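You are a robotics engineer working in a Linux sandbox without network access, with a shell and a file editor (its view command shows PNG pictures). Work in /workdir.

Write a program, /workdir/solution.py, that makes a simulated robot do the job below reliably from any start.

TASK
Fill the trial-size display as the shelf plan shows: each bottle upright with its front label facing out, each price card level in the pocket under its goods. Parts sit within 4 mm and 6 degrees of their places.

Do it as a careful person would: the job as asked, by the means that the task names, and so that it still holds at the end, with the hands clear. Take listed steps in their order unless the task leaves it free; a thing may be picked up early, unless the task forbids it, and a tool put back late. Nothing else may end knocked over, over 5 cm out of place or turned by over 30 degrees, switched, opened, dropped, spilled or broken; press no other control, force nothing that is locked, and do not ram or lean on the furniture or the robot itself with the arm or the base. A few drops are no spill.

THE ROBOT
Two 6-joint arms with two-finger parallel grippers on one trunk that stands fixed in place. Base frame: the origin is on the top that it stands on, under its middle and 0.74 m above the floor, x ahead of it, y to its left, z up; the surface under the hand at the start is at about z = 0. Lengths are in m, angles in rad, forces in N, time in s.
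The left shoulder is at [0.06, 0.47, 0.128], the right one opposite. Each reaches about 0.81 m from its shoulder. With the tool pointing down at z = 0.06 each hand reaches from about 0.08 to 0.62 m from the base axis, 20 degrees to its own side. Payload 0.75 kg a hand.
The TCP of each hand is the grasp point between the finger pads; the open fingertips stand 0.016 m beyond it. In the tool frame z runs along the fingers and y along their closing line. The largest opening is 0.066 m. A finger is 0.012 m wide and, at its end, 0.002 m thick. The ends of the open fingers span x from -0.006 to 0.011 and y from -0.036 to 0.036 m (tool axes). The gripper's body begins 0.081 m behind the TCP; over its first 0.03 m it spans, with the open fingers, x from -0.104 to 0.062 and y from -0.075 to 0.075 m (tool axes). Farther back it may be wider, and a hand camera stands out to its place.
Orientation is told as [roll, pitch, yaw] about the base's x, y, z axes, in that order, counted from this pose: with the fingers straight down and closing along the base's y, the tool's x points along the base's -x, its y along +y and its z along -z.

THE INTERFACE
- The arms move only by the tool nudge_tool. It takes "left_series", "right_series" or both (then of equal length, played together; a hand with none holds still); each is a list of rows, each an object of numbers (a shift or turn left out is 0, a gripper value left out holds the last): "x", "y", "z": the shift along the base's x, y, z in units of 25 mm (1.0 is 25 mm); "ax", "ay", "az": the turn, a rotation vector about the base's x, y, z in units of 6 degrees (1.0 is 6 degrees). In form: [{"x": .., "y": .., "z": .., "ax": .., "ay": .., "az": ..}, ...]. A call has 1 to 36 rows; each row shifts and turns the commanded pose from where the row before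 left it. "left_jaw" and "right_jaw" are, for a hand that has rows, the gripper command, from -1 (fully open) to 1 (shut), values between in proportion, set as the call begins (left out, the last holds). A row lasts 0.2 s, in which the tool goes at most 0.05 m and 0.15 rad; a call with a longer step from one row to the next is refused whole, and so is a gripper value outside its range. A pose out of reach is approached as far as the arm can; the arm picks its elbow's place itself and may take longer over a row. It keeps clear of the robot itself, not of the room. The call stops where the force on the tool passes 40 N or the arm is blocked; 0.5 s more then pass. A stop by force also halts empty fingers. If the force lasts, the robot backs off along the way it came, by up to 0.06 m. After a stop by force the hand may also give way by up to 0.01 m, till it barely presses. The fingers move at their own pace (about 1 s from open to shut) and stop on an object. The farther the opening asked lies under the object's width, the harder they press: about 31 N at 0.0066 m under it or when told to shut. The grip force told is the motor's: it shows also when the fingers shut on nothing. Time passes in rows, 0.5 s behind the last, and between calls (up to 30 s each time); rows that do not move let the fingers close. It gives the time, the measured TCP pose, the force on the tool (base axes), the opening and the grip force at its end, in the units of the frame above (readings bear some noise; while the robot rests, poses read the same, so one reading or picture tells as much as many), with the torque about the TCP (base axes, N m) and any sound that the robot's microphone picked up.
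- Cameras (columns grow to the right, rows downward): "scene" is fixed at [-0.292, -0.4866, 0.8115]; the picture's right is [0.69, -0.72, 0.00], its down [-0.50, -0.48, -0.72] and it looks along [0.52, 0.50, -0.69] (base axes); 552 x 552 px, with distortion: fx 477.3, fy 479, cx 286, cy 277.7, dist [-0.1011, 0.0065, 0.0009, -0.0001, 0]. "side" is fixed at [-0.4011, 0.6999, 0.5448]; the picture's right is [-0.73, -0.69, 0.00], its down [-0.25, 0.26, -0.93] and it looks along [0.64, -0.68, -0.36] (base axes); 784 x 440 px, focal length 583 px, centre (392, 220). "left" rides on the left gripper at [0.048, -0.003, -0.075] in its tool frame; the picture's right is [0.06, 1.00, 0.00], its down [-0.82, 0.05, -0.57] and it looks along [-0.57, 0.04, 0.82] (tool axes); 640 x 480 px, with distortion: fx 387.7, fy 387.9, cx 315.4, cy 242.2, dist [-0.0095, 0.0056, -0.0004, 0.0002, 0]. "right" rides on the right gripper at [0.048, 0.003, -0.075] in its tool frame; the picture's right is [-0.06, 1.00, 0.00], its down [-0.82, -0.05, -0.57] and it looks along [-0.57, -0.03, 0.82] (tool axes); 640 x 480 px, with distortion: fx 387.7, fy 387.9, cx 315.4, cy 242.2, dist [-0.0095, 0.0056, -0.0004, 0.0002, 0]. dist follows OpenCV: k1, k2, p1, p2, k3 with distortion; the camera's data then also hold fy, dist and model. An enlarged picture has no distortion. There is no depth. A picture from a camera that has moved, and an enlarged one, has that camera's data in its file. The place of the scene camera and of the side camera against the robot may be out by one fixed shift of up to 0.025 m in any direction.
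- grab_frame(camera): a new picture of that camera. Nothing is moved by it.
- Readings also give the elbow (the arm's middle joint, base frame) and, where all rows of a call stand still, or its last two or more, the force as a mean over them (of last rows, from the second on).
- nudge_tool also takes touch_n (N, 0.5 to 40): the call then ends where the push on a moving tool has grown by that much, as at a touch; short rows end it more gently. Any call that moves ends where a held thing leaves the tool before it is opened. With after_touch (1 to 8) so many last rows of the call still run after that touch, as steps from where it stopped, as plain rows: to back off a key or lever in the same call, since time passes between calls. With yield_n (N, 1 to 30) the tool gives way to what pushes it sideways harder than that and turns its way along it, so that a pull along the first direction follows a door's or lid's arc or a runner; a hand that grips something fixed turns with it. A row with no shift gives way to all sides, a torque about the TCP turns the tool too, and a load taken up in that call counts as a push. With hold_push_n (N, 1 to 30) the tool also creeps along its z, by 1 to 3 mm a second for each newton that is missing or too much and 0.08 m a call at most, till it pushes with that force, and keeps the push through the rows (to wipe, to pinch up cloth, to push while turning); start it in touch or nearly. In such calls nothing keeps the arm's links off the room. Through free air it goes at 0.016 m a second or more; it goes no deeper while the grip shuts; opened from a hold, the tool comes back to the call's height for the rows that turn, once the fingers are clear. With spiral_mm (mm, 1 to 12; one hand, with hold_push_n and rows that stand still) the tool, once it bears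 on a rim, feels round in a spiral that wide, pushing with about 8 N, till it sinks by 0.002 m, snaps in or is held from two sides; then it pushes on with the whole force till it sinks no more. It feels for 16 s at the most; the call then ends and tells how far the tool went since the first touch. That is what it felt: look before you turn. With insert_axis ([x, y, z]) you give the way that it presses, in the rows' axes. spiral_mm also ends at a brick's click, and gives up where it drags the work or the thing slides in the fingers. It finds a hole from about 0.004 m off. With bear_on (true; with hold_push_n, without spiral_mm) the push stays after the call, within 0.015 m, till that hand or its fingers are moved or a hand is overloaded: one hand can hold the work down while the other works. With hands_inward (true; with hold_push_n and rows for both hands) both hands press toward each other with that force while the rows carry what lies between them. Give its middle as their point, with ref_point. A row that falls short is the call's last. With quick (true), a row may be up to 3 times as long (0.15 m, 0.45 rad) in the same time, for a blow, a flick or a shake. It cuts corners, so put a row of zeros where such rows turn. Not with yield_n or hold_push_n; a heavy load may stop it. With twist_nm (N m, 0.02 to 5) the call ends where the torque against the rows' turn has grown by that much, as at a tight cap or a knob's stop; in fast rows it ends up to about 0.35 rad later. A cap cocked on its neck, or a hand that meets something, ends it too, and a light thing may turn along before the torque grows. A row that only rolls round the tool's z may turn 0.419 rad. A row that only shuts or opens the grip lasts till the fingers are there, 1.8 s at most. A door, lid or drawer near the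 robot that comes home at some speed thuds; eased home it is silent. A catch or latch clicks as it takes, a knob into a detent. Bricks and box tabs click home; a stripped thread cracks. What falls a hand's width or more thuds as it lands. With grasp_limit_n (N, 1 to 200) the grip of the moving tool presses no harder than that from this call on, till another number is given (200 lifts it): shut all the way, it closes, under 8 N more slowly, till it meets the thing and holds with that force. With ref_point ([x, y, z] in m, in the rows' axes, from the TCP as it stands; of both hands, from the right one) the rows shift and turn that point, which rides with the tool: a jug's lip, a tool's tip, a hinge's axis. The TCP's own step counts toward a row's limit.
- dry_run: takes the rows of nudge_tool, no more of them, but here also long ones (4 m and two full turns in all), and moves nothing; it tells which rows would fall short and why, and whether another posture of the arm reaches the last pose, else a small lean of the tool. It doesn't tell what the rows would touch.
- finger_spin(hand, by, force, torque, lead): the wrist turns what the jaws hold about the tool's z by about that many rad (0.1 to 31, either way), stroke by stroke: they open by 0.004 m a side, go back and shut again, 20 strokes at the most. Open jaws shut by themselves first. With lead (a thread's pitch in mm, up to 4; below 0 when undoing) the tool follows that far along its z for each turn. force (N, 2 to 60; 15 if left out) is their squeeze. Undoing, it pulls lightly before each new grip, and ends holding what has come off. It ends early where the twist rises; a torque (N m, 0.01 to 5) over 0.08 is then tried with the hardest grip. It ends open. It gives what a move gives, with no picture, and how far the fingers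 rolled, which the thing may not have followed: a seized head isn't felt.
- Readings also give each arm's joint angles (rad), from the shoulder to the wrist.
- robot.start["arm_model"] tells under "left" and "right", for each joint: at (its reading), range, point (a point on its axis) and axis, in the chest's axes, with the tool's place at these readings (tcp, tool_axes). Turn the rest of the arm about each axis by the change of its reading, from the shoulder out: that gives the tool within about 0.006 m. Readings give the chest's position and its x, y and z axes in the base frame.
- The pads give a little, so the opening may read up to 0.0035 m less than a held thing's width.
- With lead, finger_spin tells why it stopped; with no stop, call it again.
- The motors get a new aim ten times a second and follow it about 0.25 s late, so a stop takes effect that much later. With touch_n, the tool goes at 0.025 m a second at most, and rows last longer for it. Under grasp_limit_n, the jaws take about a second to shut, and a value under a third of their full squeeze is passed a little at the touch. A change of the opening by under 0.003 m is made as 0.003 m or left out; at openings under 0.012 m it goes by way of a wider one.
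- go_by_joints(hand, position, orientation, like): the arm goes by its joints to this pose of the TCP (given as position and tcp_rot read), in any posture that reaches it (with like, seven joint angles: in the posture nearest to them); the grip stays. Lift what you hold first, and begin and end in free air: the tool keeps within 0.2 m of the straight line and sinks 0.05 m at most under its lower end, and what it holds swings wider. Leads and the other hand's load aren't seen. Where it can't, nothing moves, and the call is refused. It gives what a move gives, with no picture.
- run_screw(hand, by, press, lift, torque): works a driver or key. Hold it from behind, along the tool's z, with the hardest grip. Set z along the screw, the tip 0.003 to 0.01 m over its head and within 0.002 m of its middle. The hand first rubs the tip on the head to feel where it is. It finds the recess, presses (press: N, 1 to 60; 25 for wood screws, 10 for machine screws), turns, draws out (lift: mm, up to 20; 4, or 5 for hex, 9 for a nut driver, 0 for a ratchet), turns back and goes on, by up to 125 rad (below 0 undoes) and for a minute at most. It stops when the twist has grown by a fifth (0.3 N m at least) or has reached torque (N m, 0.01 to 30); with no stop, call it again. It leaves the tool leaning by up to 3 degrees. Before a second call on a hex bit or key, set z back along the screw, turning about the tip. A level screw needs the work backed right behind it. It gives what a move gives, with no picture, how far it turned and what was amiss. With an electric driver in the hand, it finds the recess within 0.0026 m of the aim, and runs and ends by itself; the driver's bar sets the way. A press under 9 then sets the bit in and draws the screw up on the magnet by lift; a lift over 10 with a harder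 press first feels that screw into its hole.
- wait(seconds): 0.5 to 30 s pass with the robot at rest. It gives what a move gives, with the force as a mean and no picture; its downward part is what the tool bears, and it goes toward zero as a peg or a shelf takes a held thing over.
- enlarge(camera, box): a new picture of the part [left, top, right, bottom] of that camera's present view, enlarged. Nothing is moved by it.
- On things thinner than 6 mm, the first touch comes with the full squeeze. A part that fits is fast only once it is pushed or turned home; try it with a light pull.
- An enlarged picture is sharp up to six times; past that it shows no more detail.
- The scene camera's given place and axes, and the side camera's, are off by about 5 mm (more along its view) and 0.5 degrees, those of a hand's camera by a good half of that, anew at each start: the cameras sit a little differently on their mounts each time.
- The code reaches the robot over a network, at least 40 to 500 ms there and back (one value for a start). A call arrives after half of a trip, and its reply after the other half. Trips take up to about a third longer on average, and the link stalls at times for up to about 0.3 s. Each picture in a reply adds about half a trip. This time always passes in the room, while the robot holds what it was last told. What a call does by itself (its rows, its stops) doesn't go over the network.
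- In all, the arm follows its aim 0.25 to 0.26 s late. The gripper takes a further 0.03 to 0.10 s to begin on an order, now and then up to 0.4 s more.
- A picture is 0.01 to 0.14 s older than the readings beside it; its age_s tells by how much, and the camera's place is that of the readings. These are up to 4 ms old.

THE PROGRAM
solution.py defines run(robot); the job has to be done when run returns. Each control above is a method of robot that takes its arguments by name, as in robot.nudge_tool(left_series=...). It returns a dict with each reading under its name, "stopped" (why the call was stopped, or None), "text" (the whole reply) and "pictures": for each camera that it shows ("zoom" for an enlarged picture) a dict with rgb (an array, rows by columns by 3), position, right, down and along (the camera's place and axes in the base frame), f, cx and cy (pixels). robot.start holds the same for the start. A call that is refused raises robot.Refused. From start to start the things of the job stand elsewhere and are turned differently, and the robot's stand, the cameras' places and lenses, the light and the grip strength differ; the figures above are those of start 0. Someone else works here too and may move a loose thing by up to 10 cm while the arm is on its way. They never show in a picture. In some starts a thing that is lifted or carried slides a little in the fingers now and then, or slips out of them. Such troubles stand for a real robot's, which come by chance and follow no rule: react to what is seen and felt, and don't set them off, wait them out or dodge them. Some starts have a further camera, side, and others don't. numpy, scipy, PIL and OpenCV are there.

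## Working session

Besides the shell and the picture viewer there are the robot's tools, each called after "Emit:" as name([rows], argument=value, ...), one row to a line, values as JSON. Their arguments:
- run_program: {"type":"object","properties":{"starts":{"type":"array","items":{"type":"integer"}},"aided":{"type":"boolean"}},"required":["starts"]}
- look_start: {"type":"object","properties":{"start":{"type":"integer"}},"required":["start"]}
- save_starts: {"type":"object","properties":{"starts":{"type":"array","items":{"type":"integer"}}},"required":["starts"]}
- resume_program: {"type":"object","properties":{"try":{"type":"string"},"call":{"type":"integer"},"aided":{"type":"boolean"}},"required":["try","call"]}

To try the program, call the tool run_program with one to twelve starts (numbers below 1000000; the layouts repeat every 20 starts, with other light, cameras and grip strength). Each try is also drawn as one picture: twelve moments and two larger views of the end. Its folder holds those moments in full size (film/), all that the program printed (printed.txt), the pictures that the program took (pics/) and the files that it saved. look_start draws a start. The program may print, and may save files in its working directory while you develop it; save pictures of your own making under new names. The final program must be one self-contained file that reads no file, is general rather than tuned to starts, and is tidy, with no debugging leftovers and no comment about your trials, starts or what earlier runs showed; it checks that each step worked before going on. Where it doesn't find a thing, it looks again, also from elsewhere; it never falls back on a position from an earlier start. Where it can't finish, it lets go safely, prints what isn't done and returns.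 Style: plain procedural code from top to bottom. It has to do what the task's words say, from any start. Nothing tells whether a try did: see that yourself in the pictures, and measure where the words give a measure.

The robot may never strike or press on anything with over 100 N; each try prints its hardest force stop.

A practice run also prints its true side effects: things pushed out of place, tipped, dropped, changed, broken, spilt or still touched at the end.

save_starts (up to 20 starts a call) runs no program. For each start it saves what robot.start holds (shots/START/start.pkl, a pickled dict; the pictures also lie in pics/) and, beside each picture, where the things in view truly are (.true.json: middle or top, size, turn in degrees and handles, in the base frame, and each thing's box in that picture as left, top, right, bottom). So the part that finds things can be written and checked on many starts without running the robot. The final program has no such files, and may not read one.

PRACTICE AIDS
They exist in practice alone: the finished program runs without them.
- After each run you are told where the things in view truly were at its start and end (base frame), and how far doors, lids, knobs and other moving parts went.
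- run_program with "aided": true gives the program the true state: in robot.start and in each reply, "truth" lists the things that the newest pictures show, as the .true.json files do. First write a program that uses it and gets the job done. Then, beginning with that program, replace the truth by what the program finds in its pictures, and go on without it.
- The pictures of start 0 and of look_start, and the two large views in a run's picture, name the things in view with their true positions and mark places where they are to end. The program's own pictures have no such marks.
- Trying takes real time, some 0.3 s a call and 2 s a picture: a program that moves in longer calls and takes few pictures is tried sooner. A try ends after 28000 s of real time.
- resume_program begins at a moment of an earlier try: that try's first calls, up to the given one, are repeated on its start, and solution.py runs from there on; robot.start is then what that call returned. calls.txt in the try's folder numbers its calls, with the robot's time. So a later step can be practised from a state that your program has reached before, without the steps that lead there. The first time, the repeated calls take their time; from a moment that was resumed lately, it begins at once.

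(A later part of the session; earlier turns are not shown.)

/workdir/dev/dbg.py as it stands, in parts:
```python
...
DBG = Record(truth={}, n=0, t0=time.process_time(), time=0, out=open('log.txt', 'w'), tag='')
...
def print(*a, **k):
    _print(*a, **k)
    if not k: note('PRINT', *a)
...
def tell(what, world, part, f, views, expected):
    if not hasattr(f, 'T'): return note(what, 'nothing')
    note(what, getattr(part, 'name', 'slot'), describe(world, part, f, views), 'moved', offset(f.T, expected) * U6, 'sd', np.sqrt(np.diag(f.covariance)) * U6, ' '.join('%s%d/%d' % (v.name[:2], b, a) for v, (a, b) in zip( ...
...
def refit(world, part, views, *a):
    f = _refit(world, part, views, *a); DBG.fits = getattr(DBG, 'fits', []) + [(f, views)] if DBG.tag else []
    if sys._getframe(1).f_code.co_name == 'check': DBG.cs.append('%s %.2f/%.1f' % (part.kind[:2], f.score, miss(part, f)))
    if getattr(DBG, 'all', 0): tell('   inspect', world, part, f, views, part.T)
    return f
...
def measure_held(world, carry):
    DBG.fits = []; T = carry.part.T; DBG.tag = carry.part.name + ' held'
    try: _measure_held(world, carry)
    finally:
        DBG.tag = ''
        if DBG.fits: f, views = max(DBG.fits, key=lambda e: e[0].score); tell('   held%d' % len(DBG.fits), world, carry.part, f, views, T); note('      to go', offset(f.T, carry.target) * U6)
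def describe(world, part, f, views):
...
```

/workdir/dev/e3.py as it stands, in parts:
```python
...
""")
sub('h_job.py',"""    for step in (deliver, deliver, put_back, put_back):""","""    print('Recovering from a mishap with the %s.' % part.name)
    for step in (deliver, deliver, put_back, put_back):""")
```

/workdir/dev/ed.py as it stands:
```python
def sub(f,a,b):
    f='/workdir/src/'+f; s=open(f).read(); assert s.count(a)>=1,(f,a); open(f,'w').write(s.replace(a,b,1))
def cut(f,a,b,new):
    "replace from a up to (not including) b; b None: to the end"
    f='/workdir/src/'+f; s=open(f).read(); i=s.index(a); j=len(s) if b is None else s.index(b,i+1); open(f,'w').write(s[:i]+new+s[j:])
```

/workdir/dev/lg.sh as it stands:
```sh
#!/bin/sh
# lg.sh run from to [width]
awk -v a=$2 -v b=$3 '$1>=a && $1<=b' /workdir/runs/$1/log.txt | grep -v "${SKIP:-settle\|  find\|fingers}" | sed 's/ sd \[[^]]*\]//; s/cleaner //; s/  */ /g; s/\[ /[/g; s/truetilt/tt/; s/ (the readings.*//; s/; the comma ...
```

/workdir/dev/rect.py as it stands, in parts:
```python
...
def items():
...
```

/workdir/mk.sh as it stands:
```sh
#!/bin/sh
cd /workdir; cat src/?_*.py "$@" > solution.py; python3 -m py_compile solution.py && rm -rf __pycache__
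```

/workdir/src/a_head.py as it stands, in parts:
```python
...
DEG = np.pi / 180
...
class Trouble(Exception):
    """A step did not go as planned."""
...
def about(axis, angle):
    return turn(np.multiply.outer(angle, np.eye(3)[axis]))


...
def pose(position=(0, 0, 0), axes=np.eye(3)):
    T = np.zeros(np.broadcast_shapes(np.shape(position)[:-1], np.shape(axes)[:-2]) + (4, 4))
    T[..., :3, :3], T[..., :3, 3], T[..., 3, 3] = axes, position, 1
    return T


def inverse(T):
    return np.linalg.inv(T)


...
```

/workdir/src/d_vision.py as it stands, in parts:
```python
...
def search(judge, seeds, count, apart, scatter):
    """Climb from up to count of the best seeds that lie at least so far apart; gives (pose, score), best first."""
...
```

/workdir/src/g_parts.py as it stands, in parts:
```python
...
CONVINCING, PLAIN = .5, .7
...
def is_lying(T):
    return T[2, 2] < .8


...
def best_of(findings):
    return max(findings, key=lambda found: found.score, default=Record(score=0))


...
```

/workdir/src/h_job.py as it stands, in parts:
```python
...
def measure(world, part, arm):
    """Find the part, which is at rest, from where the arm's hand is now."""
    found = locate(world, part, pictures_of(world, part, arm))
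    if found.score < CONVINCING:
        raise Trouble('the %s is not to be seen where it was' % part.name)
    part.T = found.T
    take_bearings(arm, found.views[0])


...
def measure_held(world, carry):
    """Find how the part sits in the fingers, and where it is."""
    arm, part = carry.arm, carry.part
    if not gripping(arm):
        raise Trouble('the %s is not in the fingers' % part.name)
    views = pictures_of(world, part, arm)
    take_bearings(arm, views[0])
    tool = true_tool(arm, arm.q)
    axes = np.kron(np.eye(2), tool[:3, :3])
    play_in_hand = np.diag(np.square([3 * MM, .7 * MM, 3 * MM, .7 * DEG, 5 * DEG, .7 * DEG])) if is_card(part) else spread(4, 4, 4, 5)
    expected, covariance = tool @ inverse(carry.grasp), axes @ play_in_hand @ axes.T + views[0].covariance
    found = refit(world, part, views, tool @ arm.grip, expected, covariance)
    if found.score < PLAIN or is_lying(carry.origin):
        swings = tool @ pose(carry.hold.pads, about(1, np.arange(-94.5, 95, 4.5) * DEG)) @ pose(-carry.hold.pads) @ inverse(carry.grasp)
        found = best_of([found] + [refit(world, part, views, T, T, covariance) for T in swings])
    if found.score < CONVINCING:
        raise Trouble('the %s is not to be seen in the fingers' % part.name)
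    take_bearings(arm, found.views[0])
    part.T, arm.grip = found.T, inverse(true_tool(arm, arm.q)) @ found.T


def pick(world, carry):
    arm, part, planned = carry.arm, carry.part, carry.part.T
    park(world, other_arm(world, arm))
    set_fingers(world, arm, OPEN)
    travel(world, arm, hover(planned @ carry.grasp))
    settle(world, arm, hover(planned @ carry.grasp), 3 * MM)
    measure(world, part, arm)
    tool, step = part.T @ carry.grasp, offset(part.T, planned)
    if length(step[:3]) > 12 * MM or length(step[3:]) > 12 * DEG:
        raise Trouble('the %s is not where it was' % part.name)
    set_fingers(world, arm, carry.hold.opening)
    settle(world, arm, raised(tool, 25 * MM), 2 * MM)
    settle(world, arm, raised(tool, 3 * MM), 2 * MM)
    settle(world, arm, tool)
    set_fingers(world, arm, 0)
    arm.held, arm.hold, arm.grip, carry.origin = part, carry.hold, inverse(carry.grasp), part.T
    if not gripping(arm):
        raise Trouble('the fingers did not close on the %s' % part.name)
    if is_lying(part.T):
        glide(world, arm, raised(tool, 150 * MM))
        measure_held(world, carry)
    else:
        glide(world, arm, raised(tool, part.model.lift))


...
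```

```bash
cd /workdir; dev/lg.sh 028_start197 160 640 250; echo; dev/lg.sh 028_start177 525 660 250
```

```text
164 CARRY call 43 disinfectant bottle left cost 8.7 thick 45 [254.6 483.3 22.1] -> [384.3 208.6 71.2] az -16 pitch 60 cpu 0.8
186 locate disinfectant bottle im14-15 score 0.77 q 0.68 col 0.53 front 0.6 at [255.2 484. 22.1] -120 tilt 91 | err [0.3 1.7 -0.5] yaw -0 tt 90 moved [0.6 0.7 -0. 0.7 0.8 -0.5] le74/113 ri66/85
190 STOP call 54 None [('left_contact_force', [0.7, -2.3, 5.6]), ('left_gripper_force', 0.1), ('left hand out of reach, approached as far as the arm can', "row 3 (row 3: the arm would meet the robot's body; short by 0.007 m and 0.0 rad)"), ('right_co
190 PRINT pick: the left arm stopped: out of reach
190 PRINT Recovering from a mishap with the disinfectant bottle.
200 AGAIN disinfectant bottle
200 locate disinfectant bottle im16-18 score 0.72 q 0.66 col 0.41 front 0.9 at [254.4 483.3 22.6] -120 tilt 90 | err [-0.3 0.8 0.4] yaw -0 tt 90 moved [-0.8 -0.8 0.5 -2.2 -2.9 0.1] sc108/158 ri67/94 le98/152
204 watch fl 0.79/0.8 fl 0.81/0.3 to 0.73/0.2 to 0.65/0.2 ba 0.86/0.1 ba 0.74/0.2 di 0.87/0.2 di 0.71/0.2
204 CARRY call 66 disinfectant bottle left cost 8.8 thick 45 [254.4 483.3 22.6] -> [384.3 208.6 71.2] az 164 pitch -45 cpu 1.2
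224 locate disinfectant bottle im22-23 score 0.80 q 0.75 col 0.53 front 0.3 at [255.6 484.3 22.2] -121 tilt 91 | err [0.5 2.1 -0.8] yaw -1 tt 90 moved [1.2 1.1 -0.4 2.3 2.6 -0.3] le70/89 ri68/86
227 STOP call 77 None [('left_contact_force', [0.8, -3.1, 9.5]), ('left_gripper_force', 0.1), ('left hand out of reach, approached as far as the arm can', "row 3 (row 3: the arm would meet the robot's body; short by 0.006 m and 0.017 rad)"), ('right_
227 PRINT pick: the left arm stopped: out of reach
227 PRINT Recovering from a mishap with the disinfectant bottle.
242 AGAIN disinfectant bottle
242 locate disinfectant bottle im24-26 score 0.74 q 0.67 col 0.43 front 1.0 at [254.4 483.2 22.6] -120 tilt 90 | err [-0.4 0.8 0.5] yaw -0 tt 90 moved [-1.2 -1.1 0.5 -1.8 -1.8 0.2] sc111/160 ri68/94 le97/152
245 watch fl 0.80/0.8 fl 0.81/0.3 to 0.70/0.1 to 0.64/0.2 ba 0.86/0.1 ba 0.75/0.3 di 0.86/0.2 di 0.73/0.0
245 CARRY call 90 floor card left cost 2.7 thick 1 [189.3 121. 3.4] -> [270.1 300.6 11.3] az 89 pitch 7 cpu 1.2
262 locate floor card im30-31 score 0.68 q 0.64 col 0.34 front 1.0 at [189.9 121.1 3.3] -1 tilt 2 | err [0.9 0.2 -1.2] yaw 0 tt 2 moved [0.6 0.2 -0.1 -0.2 -0.7 0.1] le36/46 sc141/223
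299 held1 floor card im32-34 score 0.87 q 0.80 col 0.49 front 1.0 at [271.4 303.3 61.3] -1 tilt 1 | err [0.1 -0.7 -0.2] yaw 0 tt 1 moved [0.6 1.1 -0.1 0.4 -0.3 0.3] le14/16 sc83/105 ri249/304
299 to go [1.3 2.7 50. 0.9 0.2 0.1]
304 held1 floor card im35-37 score 0.84 q 0.77 col 0.44 front 1.0 at [269. 299.9 46. ] -1 tilt 0 | err [-1.4 -0.7 0.5] yaw -0 tt 0 moved [-0.7 -0.6 0.1 -0.1 0. -0.2] le15/16 sc92/120 ri240/304
304 to go [-1.2 -0.7 34.7 -0.1 0.1 -0.2]
310 held1 floor card im38-40 score 0.85 q 0.76 col 0.46 front 1.0 at [270.1 300.6 33.6] -1 tilt 0 | err [-0.4 -1. 0.1] yaw -0 tt 0 moved [0.5 0.5 0.5 -0.1 -0.3 0. ] le15/16 sc87/132 ri249/303
310 to go [-0. 0. 22.3 0. -0.3 -0.1]
327 locate floor card im41-43 score 0.80 q 0.71 col 0.49 front 1.0 at [270.2 300.6 11.2] -1 tilt 0 | err [-0.4 -0. -0.3] yaw 0 tt 0 moved [0.1 0. -0.1 0.1 -0.4 0.1] le41/48 sc59/112 ri227/292
349 watch fl 0.78/0.8 fl 0.79/0.4 to 0.70/0.1 to 0.65/0.1 ba 0.85/0.0 ba 0.75/0.3 di 0.87/0.2 di 0.72/0.1
349 CARRY call 145 disinfectant card left cost 2.4 thick 1 [193.2 304.9 3.7] -> [268.5 210.6 11.3] az 89 pitch -0 cpu 1.1
365 locate disinfectant card im47-48 score 0.71 q 0.65 col 0.37 front 1.0 at [192.8 304.6 3.6] -1 tilt 2 | err [0.5 -0.2 -1. ] yaw -0 tt 2 moved [-0.5 -0.3 -0.1 -0.5 -2.1 0.3] le30/48 sc166/243
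398 held1 disinfectant card im49-50 score 0.85 q 0.78 col 0.53 front 1.0 at [269.9 210.2 62.9] -1 tilt 0 | err [0. -0.6 0.4] yaw 0 tt 0 moved [-0.1 -0.5 0.1 0.5 -0. 0.3] le15/16 ri243/305
398 to go [1.4 -0.5 51.6 0.3 -0.2 0.5]
413 held1 disinfectant card im51-52 score 0.88 q 0.81 col 0.51 front 1.0 at [267.9 210.4 46.9] -1 tilt 0 | err [0.1 -0.2 0.4] yaw -0 tt 0 moved [0.2 -0.3 0.4 -0.2 0. -0.1] le15/16 ri252/303
413 to go [-0.7 -0.2 35.6 -0.1 0.1 -0.1]
419 held1 disinfectant card im53-54 score 0.88 q 0.81 col 0.57 front 1.0 at [267.7 209.9 34. ] -1 tilt 0 | err [-0.3 -0.7 0.5] yaw -0 tt 0 moved [-0.2 -0.1 0.1 -0. -0.3 0. ] le15/16 ri249/301
419 to go [-0.9 -0.7 22.7 -0.2 -0.3 -0.1]
435 locate disinfectant card im55-56 score 0.83 q 0.78 col 0.51 front 1.0 at [268.5 210.1 11.4] -1 tilt 0 | err [-0.2 -0.5 -0.1] yaw 0 tt 1 moved [-0. -0.5 0.1 0.1 0.3 0.1] le44/48 ri251/323
455 watch fl 0.78/0.8 fl 0.78/0.3 to 0.71/0.1 to 0.65/0.1 ba 0.85/0.0 ba 0.75/0.3 di 0.88/0.2 di 0.72/0.0
455 CARRY call 198 disinfectant bottle left cost 7.9 thick 23 [254.4 483.2 22.6] -> [384.3 208.6 71.2] az 164 pitch -45 cpu 1.3
474 locate disinfectant bottle im60-61 score 0.71 q 0.71 col 0.42 front 0.2 at [255.7 483.7 22.2] -121 tilt 91 | err [0.6 1.4 -0.5] yaw -1 tt 90 moved [1.3 0.4 -0.4 1.5 1.7 -0.3] le99/138 ri67/86
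495 held44 disinfectant bottle im62-62 score 0.45 q 0.65 col 0.02 front 0.0 at [253.2 483.5 167.6] -120 tilt 88 | err [-1.2 -1.5 1.3] yaw -1 tt 88 moved [-0.4 -2.2 -3.2 -2.3 1.4 -0.4] le47/63
495 to go [-131.1 274.9 96.4 91.7 36.5 -81.7]
495 PRINT Recovering from a mishap with the disinfectant bottle.
530 held44 disinfectant bottle im63-65 score 0.70 q 0.58 col 0.57 front 0.2 at [391.5 206.5 98.7] -0 tilt 3 | err [0.5 0.8 0.5] yaw 1 tt 2 moved [4.9 -1.9 -0. -0.6 -2.8 1. ] le27/63 sc45/83 ri94/131
530 to go [7.2 -2.1 27.5 -0.7 -2.8 1. ]
548 held44 disinfectant bottle im66-68 score 0.66 q 0.51 col 0.54 front 0.5 at [390.3 212.5 77.5] -2 tilt 2 | err [3. 2.8 1.4] yaw 0 tt 1 moved [5.8 3.2 0.4 1. -2.2 -0.5] le35/64 sc26/60 ri73/131
548 to go [6. 3.9 6.3 1. -2.1 -0.5]
561 held44 disinfectant bottle im69-71 score 0.67 q 0.55 col 0.55 front 0.3 at [376. 203.7 77.7] -0 tilt 4 | err [-1.7 -0.8 1.5] yaw 2 tt 4 moved [-8.4 -4.6 0.7 -1.7 3.4 0.7] le30/66 sc37/65 ri77/123
561 to go [-8.3 -4.9 6.5 -1.8 3.5 0.6]
572 held44 disinfectant bottle im72-74 score 0.68 q 0.54 col 0.52 front 0.6 at [387. 210.2 76.5] -1 tilt 1 | err [0.4 0.3 0.4] yaw 1 tt 0 moved [3. 1.6 -0.4 0.3 -0.8 0. ] le23/65 sc34/61 ri86/131
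572 to go [2.7 1.7 5.3 0.4 -0.7 -0.1]
588 held44 disinfectant bottle im75-77 score 0.70 q 0.54 col 0.60 front 0.5 at [384.5 208.4 77.6] -1 tilt 0 | err [0.6 0.7 0.5] yaw 2 tt 0 moved [0. -0. 0.1 0. -0. 0.1] le22/65 sc35/63 ri87/131
588 to go [0.2 -0.2 6.4 0.1 -0.1 -0.1]
597 held44 disinfectant bottle im78-80 score 0.72 q 0.57 col 0.56 front 0.7 at [386.8 208.3 72.1] -1 tilt 1 | err [1.1 1. 1. ] yaw 2 tt 0 moved [0. 1.5 0.2 0.8 -0.3 -0.1] le28/67 sc36/60 ri80/120
597 to go [2.5 -0.3 0.9 0.6 -0.8 -0.5]
614 held44 disinfectant bottle im81-83 score 0.70 q 0.56 col 0.59 front 0.4 at [383. 206.8 77.1] -1 tilt 1 | err [0.8 1.1 1. ] yaw 1 tt 1 moved [-1. -1.8 -0.1 -0.7 0.5 -0.3] le23/64 sc37/63 ri88/131
614 to go [-1.3 -1.7 5.9 -0.7 0.5 -0.1]
624 held44 disinfectant bottle im84-86 score 0.69 q 0.54 col 0.58 front 0.4 at [385. 207.8 77.5] -1 tilt 0 | err [0.1 0.6 0.4] yaw 1 tt 0 moved [0.2 -0.7 0.5 -0.3 -0.1 0.1] le22/65 sc36/66 ri87/131
624 to go [0.7 -0.7 6.3 -0.3 -0.1 0.1]
631 held44 disinfectant bottle im87-89 score 0.67 q 0.49 col 0.57 front 0.7 at [376. 202.7 78.1] 0 tilt 5 | err [-4.1 -2.3 0.8] yaw 2 tt 0 moved [-9. -5.1 0.7 -2. 4.2 0.8] le26/59 sc34/68 ri65/123
631 to go [-8.3 -5.9 6.9 -2.3 4. 1. ]

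530 watch fl 0.87/0.2 fl 0.82/0.2 to 0.78/0.2 to 0.69/0.1 ba 0.90/0.1 ba 0.74/0.4 di 0.93/0.1 di 0.81/0.1
530 CARRY call 217 disinfectant bottle left cost 8.0 thick 23 [250. 483.1 23. ] -> [381.5 209.8 71.2] az 164 pitch -45 cpu 1.2
550 locate disinfectant bottle im59-61 score 0.72 q 0.73 col 0.49 front -0.1 at [250.7 484.2 22.3] -120 tilt 91 | err [0.4 1.6 -0.5] yaw -1 tt 90 moved [0.7 1.1 -0.7 0.9 1.2 -0.5] le101/137 sc57/76 ri75/96
581 held44 disinfectant bottle im62-63 score 0.63 q 0.70 col 0.31 front 0.1 at [248.4 483.7 166.4] -119 tilt 88 | err [-0.2 -0.3 1.2] yaw -0 tt 87 moved [-1.5 -0.2 -3.6 -1.4 2.6 0.8] le47/66 sc60/78
581 to go [-133.1 273.9 95.2 90.5 39. -81.9]
617 held44 disinfectant bottle im64-66 score 0.81 q 0.71 col 0.52 front 1.0 at [382.7 211.2 101.5] 1 tilt 1 | err [0.2 -0.2 1.4] yaw 0 tt 1 moved [-0. 2.8 1.4 0.7 -0.3 1.1] le36/60 sc106/142 ri89/117
617 to go [1.2 1.4 30.3 0.5 -0.4 1.2]
629 held44 disinfectant bottle im67-69 score 0.83 q 0.70 col 0.57 front 1.1 at [382.2 210.2 77.4] -1 tilt 0 | err [0. 0.1 1.3] yaw 0 tt 1 moved [0.6 0.6 0.3 0.3 -0.2 -0.2] le45/60 sc99/142 ri86/117
629 to go [0.7 0.4 6.2 0.2 -0.1 0. ]
640 held44 disinfectant bottle im70-72 score 0.83 q 0.71 col 0.56 front 0.9 at [383.9 209. 71.9] -1 tilt 1 | err [0.4 0.4 0.8] yaw -0 tt 0 moved [-0.5 -0.1 -0.6 -0.1 0.3 0.1] le42/56 sc105/144 ri84/116
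640 to go [2.4 -0.8 0.7 -0.1 -0.5 -0.1]
```

```bash
cd /workdir; dev/lg.sh 028_start197 632 760 250; cat dev/t2.py; cat dev/t1.py
```

```text
645 held44 disinfectant bottle im90-92 score 0.71 q 0.57 col 0.53 front 0.8 at [393.2 213.2 78. ] -2 tilt 5 | err [0.6 0.3 0.7] yaw 1 tt 4 moved [9.6 4.9 0.7 2. -4.2 -1.1] le31/65 sc35/61 ri87/132
645 to go [8.9 4.6 6.8 2.1 -4.1 -1.2]
655 held44 disinfectant bottle im93-95 score 0.77 q 0.60 col 0.64 front 0.6 at [385.9 209.3 71.7] -1 tilt 0 | err [0.2 0. 0.6] yaw 1 tt 0 moved [-1.8 -1.1 -0.3 -0.5 0.7 -0.1] le21/64 sc38/60 ri98/131
655 to go [1.6 0.7 0.5 -0.2 0. -0.3]
670 held44 disinfectant bottle im96-98 score 0.67 q 0.47 col 0.58 front 0.8 at [369.4 202.3 77.6] 1 tilt 7 | err [-6.5 -3.5 1. ] yaw 3 tt 0 moved [-14.4 -6.1 1. -2.3 6.7 1.9] le21/51 sc30/60 ri63/124
670 to go [-14.9 -6.3 6.4 -2.4 6.9 1.8]
681 held44 disinfectant bottle im99-101 score 0.75 q 0.61 col 0.55 front 0.8 at [399.3 216. 78.4] -3 tilt 8 | err [0.3 0.3 0.8] yaw 1 tt 7 moved [15. 7.1 1.1 2.9 -7.1 -1.7] le36/65 sc51/79 ri87/133
681 to go [15. 7.5 7.2 2.9 -7. -1.7]
696 held44 disinfectant bottle im102-104 score 0.66 q 0.54 col 0.52 front 0.4 at [383.5 208.7 77.6] -1 tilt 0 | err [0. 1.2 0.5] yaw 1 tt 1 moved [-0.1 0. 0.3 -0.1 0.2 0.2] le19/61 sc35/60 ri87/131
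696 to go [-0.8 0.1 6.4 -0.1 0.3 0. ]
705 held44 disinfectant bottle im105-107 score 0.74 q 0.60 col 0.58 front 0.7 at [385.9 207.2 71.8] -1 tilt 0 | err [-0.2 0.9 0.7] yaw 2 tt 0 moved [-1. -0.2 -0.3 -0.1 0.2 -0.2] le24/64 sc42/65 ri93/131
705 to go [1.6 -1.4 0.6 -0.2 -0.2 -0.4]
720 held44 disinfectant bottle im108-110 score 0.68 q 0.55 col 0.55 front 0.4 at [385. 208.8 77.3] -1 tilt 0 | err [1. 1.2 0.2] yaw 1 tt 0 moved [0.8 0.4 0.4 0. -0.2 0.2] le21/61 sc36/63 ri87/131
720 to go [0.7 0.3 6.1 0.1 -0.2 0. ]
728 held44 disinfectant bottle im111-113 score 0.75 q 0.61 col 0.56 front 0.7 at [385.7 206.7 71.6] -2 tilt 0 | err [0.6 0.4 0.5] yaw 2 tt 0 moved [-1.1 0. -0.1 0.1 0.3 -0.4] le28/62 sc43/65 ri91/131
728 to go [1.4 -1.8 0.4 -0.2 -0.3 -0.5]
743 held44 disinfectant bottle im114-116 score 0.68 q 0.55 col 0.54 front 0.4 at [384.7 208.9 77.4] -1 tilt 0 | err [0.7 1.2 0.3] yaw 1 tt 0 moved [0.3 0.5 0.2 0.1 -0.1 0.3] le25/64 sc35/61 ri85/132
743 to go [0.4 0.3 6.2 0.2 -0.2 0.2]
751 held44 disinfectant bottle im117-119 score 0.74 q 0.59 col 0.56 front 0.7 at [385.1 206.6 71.8] -1 tilt 0 | err [0.2 0.4 0.7] yaw 2 tt 0 moved [-0.9 -0.4 -0. -0.1 0.4 -0.3] le26/64 sc42/65 ri91/131
751 to go [0.8 -2. 0.6 -0.3 -0.1 -0.4]
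from lib import *
# whole-picture overlays of all believed bottles
ims=[]
for run,n in [a.split(':') for a in sys.argv[1:]]:
    n=int(n); v=load(run,[n])[n]; L=pickle.load(open(f'/workdir/runs/{run}/log.pkl','rb')); v.T=L[n-1]['T1']; w=world_at(run,n=n)
    im=draw(v,[p for p in w.parts if not is_card(p)]+[w.display],solids(w),k=1)
    im=cv2.resize(im,(640,480) if im.shape[1]!=im.shape[0] else (480,480)); im=cv2.copyMakeBorder(im,0,0,0,640-im.shape[1],0); cv2.putText(im,f'{run[-3:]} {n} {v.name}',(5,20),0,.6,(0,255,255),2); ims.append(im)
while len(ims)%2: ims.append(0*ims[0])
cv2.imwrite('/workdir/v/a.png',cv2.vconcat([cv2.hconcat(ims[k:k+2]) for k in range(0,len(ims),2)]))
from lib import *
import sys
ims=[]
for run,n,kind in [a.split(':') for a in sys.argv[1:]]:
    n=int(n); v=load(run,[n])[n]; L=pickle.load(open(f'/workdir/runs/{run}/log.pkl','rb')); v.T=L[n-1]['T1']; w=world_at(run,n=n)
    ps=[p for p in w.parts if kind in p.name.replace(' ','_')]
    p=min(ps,key=lambda p:length(project(v,middle_of(p))-np.array(v.rgb.shape[1::-1])/2)) if v.name not in v.arms else min(ps,key=lambda p:length(middle_of(p)-v.T[:3,3]))
    im=draw(v,[p],solids(w),k=1)
    for b in v.balls:
        d=(b[:3]-v.T[:3,3])@v.T[:3,2]
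        if d>.05:
            u=project(v,b[:3])
            if abs(u).max()<5000: cv2.circle(im,tuple(int(a) for a in u),int(b[3]*v.focal[0]/d),(255,200,0),1)
    im=cv2.resize(im,(int(im.shape[1]*400/im.shape[0]),400)); c=im.shape[1]//2; im=cv2.getRectSubPix(im,(480,400),(c,200)); cv2.putText(im,f'{run[-3:]} {n} {v.name}',(5,20),0,.6,(0,255,255),2); ims.append(im)
while len(ims)%3: ims.append(0*ims[0])
cv2.imwrite('/workdir/v/a.png',cv2.vconcat([cv2.hconcat(ims[k:k+3]) for k in range(0,len(ims),3)]))
```

```bash
cd /workdir; python3 - <<'E'
import glob,re,collections,numpy as np
C=collections.Counter(); D=[]
for f in glob.glob('runs/02[678]_*/log.txt'):
    n=None; seq=[]
    for l in open(f):
        if 'CARRY' in l or 'INSPECT' in l:
            if n is not None: C[n]+=1
            n=0 if ('bottle' in l and 'CARRY' in l and re.search(r'-> \[.* (41\.|71\.2) *\]',l)) else None; last=None
        elif n is not None and 'to go' in l:
            v=np.array(l.split('[')[1].split(']')[0].split(),float)
            if v[2]<3.5:
                n+=1
                if last is not None and last[2]<10: D.append(np.r_[v[:2],v[:2]-last[:2],n])
            last=v
print(sorted(C.items())); D=np.array(D)
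print(len(D),np.percentile(np.hypot(*D[:,:2].T),[50,75,90,99]),np.percentile(np.hypot(*D[:,2:4].T),[50,75,90,99]))
i=np.nonzero(D[1:,4]==D[:-1,4]+1)[0]
print(np.corrcoef(D[i,:2].ravel(),D[i+1,:2].ravel())[0,1], np.polyfit(D[i,:2].ravel(),D[i+1,:2].ravel(),1),len(i))
E
grep FINAL runs/02[678]_*/log.txt | awk '{for(i=1;i<=NF;i++) if($i=="tries") c[$(i+1)]++} END{for(k in c) print k,c[k]}'; dev/lg.sh 028_start182 1900 2310 200 | grep -v watch | tail -60
```

```text
[(0, 50), (1, 134), (2, 67), (3, 23), (4, 8), (5, 10), (6, 2), (8, 1)]
429 [1.42126704 2.         2.53375965 3.94455382] [1.5        2.1023796  2.75386037 4.68999842]
0.04916979552276488 [ 0.3594814  -0.71877021] 189
1 272
2 73
3 9
4 5
5 1
2128 to go [0.4 -0.5 6. -0.2 -0. -0.1]
2136 held44 disinfectant bottle im311-313 score 0.68 q 0.54 col 0.52 front 0.8 at [342.8 70.1 41.9] -11 tilt 2 | err [0.3 -0.1 -0.2] yaw -9 tt 2 moved [0.5 1.9 -0. 1.1 -0. -8.7] ri26/48 sc16/27 le71/1
2136 to go [0.2 4.9 0.9 1.8 -0.2 -8.4]
2156 held1 disinfectant bottle im314-316 score 0.71 q 0.62 col 0.50 front 0.5 at [342.6 63.6 45.2] 7 tilt 1 | err [-0.4 -0.5 0.1] yaw -1 tt 0 moved [-0.3 -1.9 0.1 -0.9 0.2 9. ] ri30/49 sc17/25 le90/14
2156 to go [-0. -1.6 4.2 -1. 0.2 9. ]
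2172 held44 disinfectant bottle im317-319 score 0.63 q 0.58 col 0.38 front 0.7 at [343.1 64.5 44.7] -2 tilt 0 | err [-0.2 -0.8 0.6] yaw -1 tt 1 moved [0.7 0.3 -0. 0.2 -0.3 0.1] ri29/50 sc17/26 le78/13
2172 to go [0.5 -0.8 3.7 0. -0.3 0. ]
2180 held44 disinfectant bottle im320-322 score 0.68 q 0.52 col 0.53 front 0.8 at [342.3 68.9 42.1] -11 tilt 1 | err [-0. 0.4 0. ] yaw -9 tt 1 moved [-0.4 1.2 -0. 0.6 0.1 -8.6] ri26/48 sc14/26 le70/12
2180 to go [-0.3 3.6 1.1 1.1 -0.1 -8.5]
2201 held44 disinfectant bottle im323-325 score 0.70 q 0.59 col 0.52 front 0.5 at [342.8 65. 48.5] 6 tilt 1 | err [-0.4 -0.6 0.4] yaw -1 tt 0 moved [-0.4 -2.2 0.2 -0.9 0.2 8.1] ri29/49 sc21/29 le84/14
2201 to go [0.1 -0.3 7.5 -0.6 0. 8.1]
2215 held44 disinfectant bottle im326-328 score 0.67 q 0.58 col 0.46 front 0.6 at [344. 66.5 47.2] -2 tilt 1 | err [0.3 -1. 0.1] yaw -1 tt 1 moved [1.3 1.2 0.3 0.1 -0.4 -0.2] ri26/48 sc21/31 le81/135
2215 to go [1.4 1.2 6.2 0.2 -0.5 -0.2]
2232 held44 disinfectant bottle im329-331 score 0.65 q 0.57 col 0.43 front 0.6 at [341.9 64.3 45.9] -2 tilt 0 | err [0.1 -1.1 -0.2] yaw -2 tt 1 moved [0. 1.2 0.3 0.5 -0. 0.5] ri29/49 sc18/27 le75/130
2232 to go [-0.7 -0.9 4.9 0.1 0.2 0.5]
2250 held44 disinfectant bottle im332-334 score 0.65 q 0.58 col 0.42 front 0.6 at [342.4 65.4 46.2] -2 tilt 0 | err [0.4 -0.8 0.1] yaw -1 tt 1 moved [-0. 0.4 0.2 0.1 0.1 -0.2] ri28/49 sc19/28 le79/132
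2250 to go [-0.2 0.2 5.2 -0.1 0.1 -0.2]
2258 held44 disinfectant bottle im335-337 score 0.69 q 0.64 col 0.43 front 0.6 at [343.1 66.3 41.8] -2 tilt 1 | err [-0.2 -0.6 0.7] yaw -0 tt 1 moved [-0.7 -0.2 0.2 0.2 0.1 0.6] ri30/48 sc17/27 le89/1
2258 to go [0.5 1. 0.8 0.5 -0.2 0.5]
2272 locate disinfectant bottle im338-340 score 0.74 q 0.65 col 0.50 front 0.6 at [342.6 66.2 41.5] -2 tilt 0 | err [-0.5 -0.8 0.4] yaw -0 tt 0 moved [-0.5 -0.1 0.5 -0.2 0.1 0. ] ri54/84 sc19/27 le95/
2272 PRINT park: the left arm cannot get there
2286 AGAIN bathroom bottle
2286 locate bathroom bottle im341-343 score 0.79 q 0.60 col 0.44 front 0.5 at [333.8 -112.9 41.5] -0 tilt 0 | err [-0.8 -0.5 0.5] yaw 1 tt 0 moved [0.4 -0.1 0.3 -1.4 -0.1 177.3] sc59/115 ri112/162 le7
2286 CARRY call 1265 bathroom bottle right cost 0.9 thick 24 [333.8 -112.9 41.5] -> [335.4 -114.6 41. ] az 28 pitch 7 cpu 0.0
2286 PRINT pick: the left arm cannot get there
2286 PRINT Recovering from a mishap with the bathroom bottle.
2286 PRINT park: the left arm cannot get there
2290 AGAIN bathroom bottle
2290 locate bathroom bottle im344-346 score 0.80 q 0.60 col 0.45 front 0.5 at [333.8 -113.1 41.5] -0 tilt 0 | err [-0.8 -0.8 0.5] yaw 1 tt 0 moved [0. -0.2 0. 0.1 -0. -0.2] sc60/115 ri113/162 le70/119
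2290 PRINT park: the left arm cannot get there
2293 NO CARRY
2293 INSPECT
2299 PRINT look_closer: the left arm cannot get there
2299 inspect disinfectant card im350-350 score 0.87 q 0.79 col 0.55 front 1.0 at [294.8 67. 11.1] -3 tilt 1 | err [0.1 -0.1 -0.4] yaw -1 tt 1 moved [0.3 0.4 -0.3 -0.2 0.5 -0.3] le243/297
2299 inspect bathroom card im350-350 score 0.00 q 0.00 col 0.00 front 1.0 at [287.7 -113.3 11.3] -3 tilt 1 | err [0.3 -0.4 -0.2] yaw -0 tt 0 moved [0. 0. 0. 0. 0. 0.] le0/0
2299 inspect floor card im350-350 score 0.85 q 0.78 col 0.57 front 1.0 at [297.9 156.8 11.3] -2 tilt 1 | err [-0.2 -0.3 -0.2] yaw -0 tt 2 moved [-0.2 -0. 0.1 -0.1 0.4 -0.2] le252/316
2299 inspect toilet card im350-350 score 0.85 q 0.78 col 0.62 front 1.0 at [290.8 -22.8 11.4] -2 tilt 1 | err [-0.4 0.1 -0.1] yaw 0 tt 1 moved [0.1 0.2 -0.1 -0. 0.1 -0. ] le140/169
2299 PRINT park: the left arm cannot get there
2302 inspect floor bottle im350-353 score 0.95 q 0.58 col 0.62 front 2.4 at [346.9 154.4 41.6] -2 tilt 1 | err [0.5 -0.1 0.5] yaw 0 tt 0 moved [0.2 -0.1 -0. -0.5 0.3 0.4] le90/148 sc108/190 ri77/138 l
2302 inspect floor bottle im350-353 score 0.89 q 0.58 col 0.60 front 0.4 at [414.5 154.3 71.7] -2 tilt 0 | err [0.1 1.7 0.6] yaw -0 tt 0 moved [0.6 1.6 -0.4 0.1 0.3 0.3] le31/57 sc127/206 ri20/28 le28
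2302 inspect toilet bottle im350-353 score 0.76 q 0.50 col 0.32 front 0.8 at [339.5 -24.2 41. ] -0 tilt 0 | err [-0.4 0.6 -0. ] yaw 1 tt 0 moved [0.7 0.4 -0.2 -0.2 0. 2.3] le8/19 sc42/63 ri65/137 le9/
2302 inspect toilet bottle im350-353 score 0.81 q 0.56 col 0.42 front 0.0 at [408.1 -29.4 71.8] -2 tilt 0 | err [-0.5 -1.7 0.8] yaw -0 tt 0 moved [0.7 -1.3 0.2 -0.2 -0.2 0.2] le6/14 sc63/102 ri60/101 
2302 inspect bathroom bottle im350-353 score 0.80 q 0.64 col 0.40 front 0.4 at [404.6 -114.9 71.7] -0 tilt 0 | err [-0.5 1.3 0.7] yaw 1 tt 0 moved [1.1 1.8 -0.3 0. -0.3 1.7] le0/0 sc52/82 ri106/157 le
2302 inspect bathroom bottle im350-353 score 0.75 q 0.62 col 0.35 front 0.3 at [333.4 -112.4 41.5] 2 tilt 0 | err [-1. -0.3 0.4] yaw 3 tt 0 moved [-0.4 0.7 -0.1 0.1 0.1 1.8] le0/0 sc14/36 ri113/162 le
2302 inspect disinfectant bottle im350-353 score 0.84 q 0.67 col 0.59 front 2.3 at [344. 66.6 41.5] -2 tilt 0 | err [0.7 -0.6 0.4] yaw -1 tt 0 moved [1.4 0.5 0. 0.2 -0.2 -0.2] le88/126 sc81/120 ri65/1
2302 inspect disinfectant bottle im350-353 score 0.68 q 0.67 col 0.47 front 0.0 at [411.4 61.3 71.5] -4 tilt 0 | err [0.6 -0.3 0.4] yaw -0 tt 0 moved [1.2 -0.1 -0.4 -0.1 -0.1 -1.3] le23/31 sc54/83 ri3
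2302 PRINT park: the left arm cannot get there
2305 FINAL floor 0 tries 1 miss 0.09 [0.2 0. ] (0.038, 0.0, 2)
2305 FINAL floor 1 tries 1 miss 0.24 [-0.3 0. ] (0.145, 0.0, 0)
2305 FINAL floor 2 tries 2 miss 0.26 [-0.3 0. ] (0.115, 0.0, 0)
2305 FINAL disinfectant 0 tries 1 miss 0.15 [0.2 0. ] (0.038, 0.0, 1)
2305 FINAL disinfectant 1 tries 1 miss 0.38 [-0.3 -1. ] (0.138, -1.0, 0)
2305 FINAL disinfectant 2 tries 2 miss 0.32 [-0.3 2. ] (0.108, 1.0, 0)
2305 FINAL toilet 0 tries 1 miss 0.09 [0.2 0. ] (0.038, 0.0, 1)
2305 FINAL toilet 1 tries 2 miss 0.23 [0.7 0. ] (0.147, 1.0, 0)
2305 FINAL toilet 2 tries 1 miss 0.11 [0.7 0. ] (0.117, 1.0, 0)
2305 FINAL bathroom 0 tries 1 miss 0.14 [-0.8 0. ] (0.038, 0.0, 0)
2305 FINAL bathroom 1 tries 1 miss 0.27 [0.7 1. ] (0.145, 1.0, 0)
2305 FINAL bathroom 2 tries 2 miss 0.66 [-2.3 2. ] (0.115, 1.0, 0)
2305 PRINT mem 345 cpu 252 pics 356 calls 1288 time 2305.0
```

```bash
cd /workdir/dev && python3 - <<'E'
from ed import *
cut('h_job.py','    expected, covariance = tool @ inverse(carry.grasp)','    if found.score < CONVINCING:\n        raise Trouble(\'the %s is not to be seen in the fingers','''    covariance = axes @ play_in_hand @ axes.T + views[0].covariance
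    found = refit(world, part, views, tool @ arm.grip, tool @ arm.seat, covariance)
    if found.score < PLAIN or is_lying(carry.origin):
        swings = tool @ pose(carry.hold.pads, about(1, np.arange(-94.5, 95, 4.5) * DEG)) @ pose(-carry.hold.pads) @ inverse(carry.grasp)
        swung = best_of([refit(world, part, views, T, T, covariance) for T in swings])
        if swung.score > max(found.score + .04, CONVINCING):
            found, arm.seat = swung, inverse(tool) @ swung.T
''')
sub('h_job.py','''    arm.held, arm.hold, arm.grip, carry.origin = part, carry.hold, inverse(carry.grasp), part.T
''','''    arm.held, arm.hold, carry.origin = part, carry.hold, part.T
    arm.grip = arm.seat = inverse(carry.grasp)
''')
sub('dbg.py','''        if DBG.fits: f, views = max(DBG.fits, key=lambda e: e[0].score); tell(''','''        if DBG.fits: f, views = min(DBG.fits, key=lambda e: (abs(e[0].T - carry.part.T).max(), -e[0].score)); tell(''')
E
cd ..; cat dev/fault.py; sed -n 175,200p src/h_job.py
```

```text
# ======== fault injection
FR = np.random.default_rng(int(time.time() * 1e3) % 100000 + __import__('os').getpid())
FAULT = Record(topple=list(FR.permutation(list(BOTTLES))[:3]), moves=0)
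_pick = pick
def pick(world, carry):
    _pick(world, carry)
    part, arm = carry.part, carry.arm
    if not is_card(part) and part.kind in FAULT.topple and not is_lying(carry.origin) and carry.origin[2, 3] < .02:
        foot = part.T[:3, 3]; tool = true_tool(arm, arm.q); best = None
        for az in FR.permutation(24) * 15 * DEG:
            d = np.array([np.cos(az), np.sin(az), 0])
            room = room_around(np.c_[(foot * [1, 1, 0] + .045 * UP) + np.outer([.05, .09, .13], d), [0] * 3][None], obstacles(world, part), ROBOT_BALLS)[0]
            top = tool[:3, 3]
            T = pose(top - .012 * UP, turn(np.cross(UP, d) * 24 * DEG) @ tool[:3, :3])
            q = readings_for(arm, T)
            if room > .04 and play(q) > .05 and clearance(world, arm, q[None])[0] > .004: best = T; break
        if best is not None:
            FAULT.topple.remove(part.kind); note('FAULT topple', part.name, az / DEG)
            glide(world, arm, best); arm.held = None; set_fingers(world, arm, OPEN); world.robot.wait(seconds=2); arm.held = part
            raise Trouble('toppled')
def measure_held(world, carry):
    """Find how the part sits in the fingers, and where it is."""
    arm, part = carry.arm, carry.part
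    if not gripping(arm):
        raise Trouble('the %s is not in the fingers' % part.name)
    views = pictures_of(world, part, arm)
    take_bearings(arm, views[0])
    tool = true_tool(arm, arm.q)
    axes = np.kron(np.eye(2), tool[:3, :3])
    play_in_hand = np.diag(np.square([3 * MM, .7 * MM, 3 * MM, .7 * DEG, 5 * DEG, .7 * DEG])) if is_card(part) else spread(4, 4, 4, 5)
    covariance = axes @ play_in_hand @ axes.T + views[0].covariance
    found = refit(world, part, views, tool @ arm.grip, tool @ arm.seat, covariance)
    if found.score < PLAIN or is_lying(carry.origin):
        swings = tool @ pose(carry.hold.pads, about(1, np.arange(-94.5, 95, 4.5) * DEG)) @ pose(-carry.hold.pads) @ inverse(carry.grasp)
        swung = best_of([refit(world, part, views, T, T, covariance) for T in swings])
        if swung.score > max(found.score + .04, CONVINCING):
            found, arm.seat = swung, inverse(tool) @ swung.T
    if found.score < CONVINCING:
        raise Trouble('the %s is not to be seen in the fingers' % part.name)
    take_bearings(arm, found.views[0])
    part.T, arm.grip = found.T, inverse(true_tool(arm, arm.q)) @ found.T


def pick(world, carry):
    arm, part, planned = carry.arm, carry.part, carry.part.T
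    park(world, other_arm(world, arm))Traceback (most recent call last):
  File "<stdin>", line 14, in <module>
  File "/workdir/dev/ed.py", line 2, in sub
    f='/workdir/src/'+f; s=open(f).read(); assert s.count(a)>=1,(f,a); open(f,'w').write(s.replace(a,b,1))
                           ~~~~^^^
FileNotFoundError: [Errno 2] No such file or directory: '/workdir/src/dbg.py'
```

```bash
cd /workdir/dev && python3 - <<'E'
s=open('dbg.py').read()
a="f, views = max(DBG.fits, key=lambda e: e[0].score); tell("
assert a in s
open('dbg.py','w').write(s.replace(a,"f, views = min(DBG.fits, key=lambda e: (abs(e[0].T - carry.part.T).max() > 1e-9, -e[0].score)); tell("))
E
cd ..; ./mk.sh; wc -l solution.py; grep -n -i "truth\|open(\|debug\|start 1\|trial" solution.py; cat src/a_head.py
```

```text
1888 solution.py
1:"""Fill the trial-size display as its shelf plan shows.
417:    trials = np.vstack([0 * LIKELY_ERRORS, np.diag(LIKELY_ERRORS) / 100])
420:        told = true_camera(arm, np.repeat(readings, len(trials), 0), np.tile(arm.errors + trials, (len(seen), 1)))
421:        misses = offset(np.repeat(seen, len(trials), 0), told).reshape(len(seen), -1, 6)
"""Fill the trial-size display as its shelf plan shows.

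The program looks the top over with the hand cameras and fits models of the display, the plan, the
bottles and the cards to what it sees. The display also serves as the target on which the arms and
the cameras are calibrated. Bottles are carried by their caps and cards by their faces; each part
is measured in the hand before it is set down, and again after it was let go.
"""
from itertools import compress, permutations
from types import SimpleNamespace as Record

import cv2
import numpy as np
from scipy.sparse import csr_matrix
from scipy.sparse.csgraph import dijkstra
from scipy.spatial import cKDTree
from scipy.spatial.transform import Rotation

MM = 1e-3
DEG = np.pi / 180
UP = np.array([0, 0, 1.0])
FINGERS_DOWN = np.diag([-1., 1, -1])
rng = np.random.default_rng(0)


class Trouble(Exception):
    """A step did not go as planned."""


def attempt(step, *arguments):
    """Do a step, and tell whether it went through."""
    try:
        step(*arguments)
    except Exception as trouble:
        print('%s: %s' % (step.__name__, trouble))
        return False
    return True


# ---------------------------------------------------------------- poses (4 x 4 matrices, or stacks of them)

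def turn(vector):
    return Rotation.from_rotvec(vector).as_matrix()


def about(axis, angle):
    return turn(np.multiply.outer(angle, np.eye(3)[axis]))


def pointing(azimuth, pitch):
    """The tool's axes when the fingers lean by pitch from straight down toward azimuth."""
    return about(2, azimuth) @ about(1, -pitch) @ FINGERS_DOWN


def pose(position=(0, 0, 0), axes=np.eye(3)):
    T = np.zeros(np.broadcast_shapes(np.shape(position)[:-1], np.shape(axes)[:-2]) + (4, 4))
    T[..., :3, :3], T[..., :3, 3], T[..., 3, 3] = axes, position, 1
    return T


def inverse(T):
    return np.linalg.inv(T)


def apply(T, points):
    return points @ np.swapaxes(T[..., :3, :3], -1, -2) + T[..., None, :3, 3]


def nudged(T, step):
    """T after a shift and a turn about its own origin, both in base axes."""
    return pose(T[..., :3, 3] + step[..., :3], turn(step[..., 3:]) @ T[..., :3, :3])


def raised(T, height):
    return pose(np.multiply.outer(height, UP)) @ T


def offset(T, start):
    """The step that nudges start to T."""
    spin = Rotation.from_matrix(T[..., :3, :3] @ np.swapaxes(start[..., :3, :3], -1, -2))
    return np.concatenate([T[..., :3, 3] - start[..., :3, 3], spin.as_rotvec()], -1)


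def length(v):
    return np.linalg.norm(v, axis=-1)


def unit(v):
    return v / (length(v)[..., None] + 1e-12)


def grid(*axes):
    return np.stack(np.meshgrid(*axes, indexing='ij'), -1).reshape(-1, len(axes)).astype(float)


def heading(T):
    return np.arctan2(-T[..., 0, 1], T[..., 1, 1])


def spread(shift, height, tilt, yaw):
    """Covariance of a pose from its likely errors in mm and degrees."""
    return np.diag(np.square([shift * MM, shift * MM, height * MM, tilt * DEG, tilt * DEG, yaw * DEG]))
```

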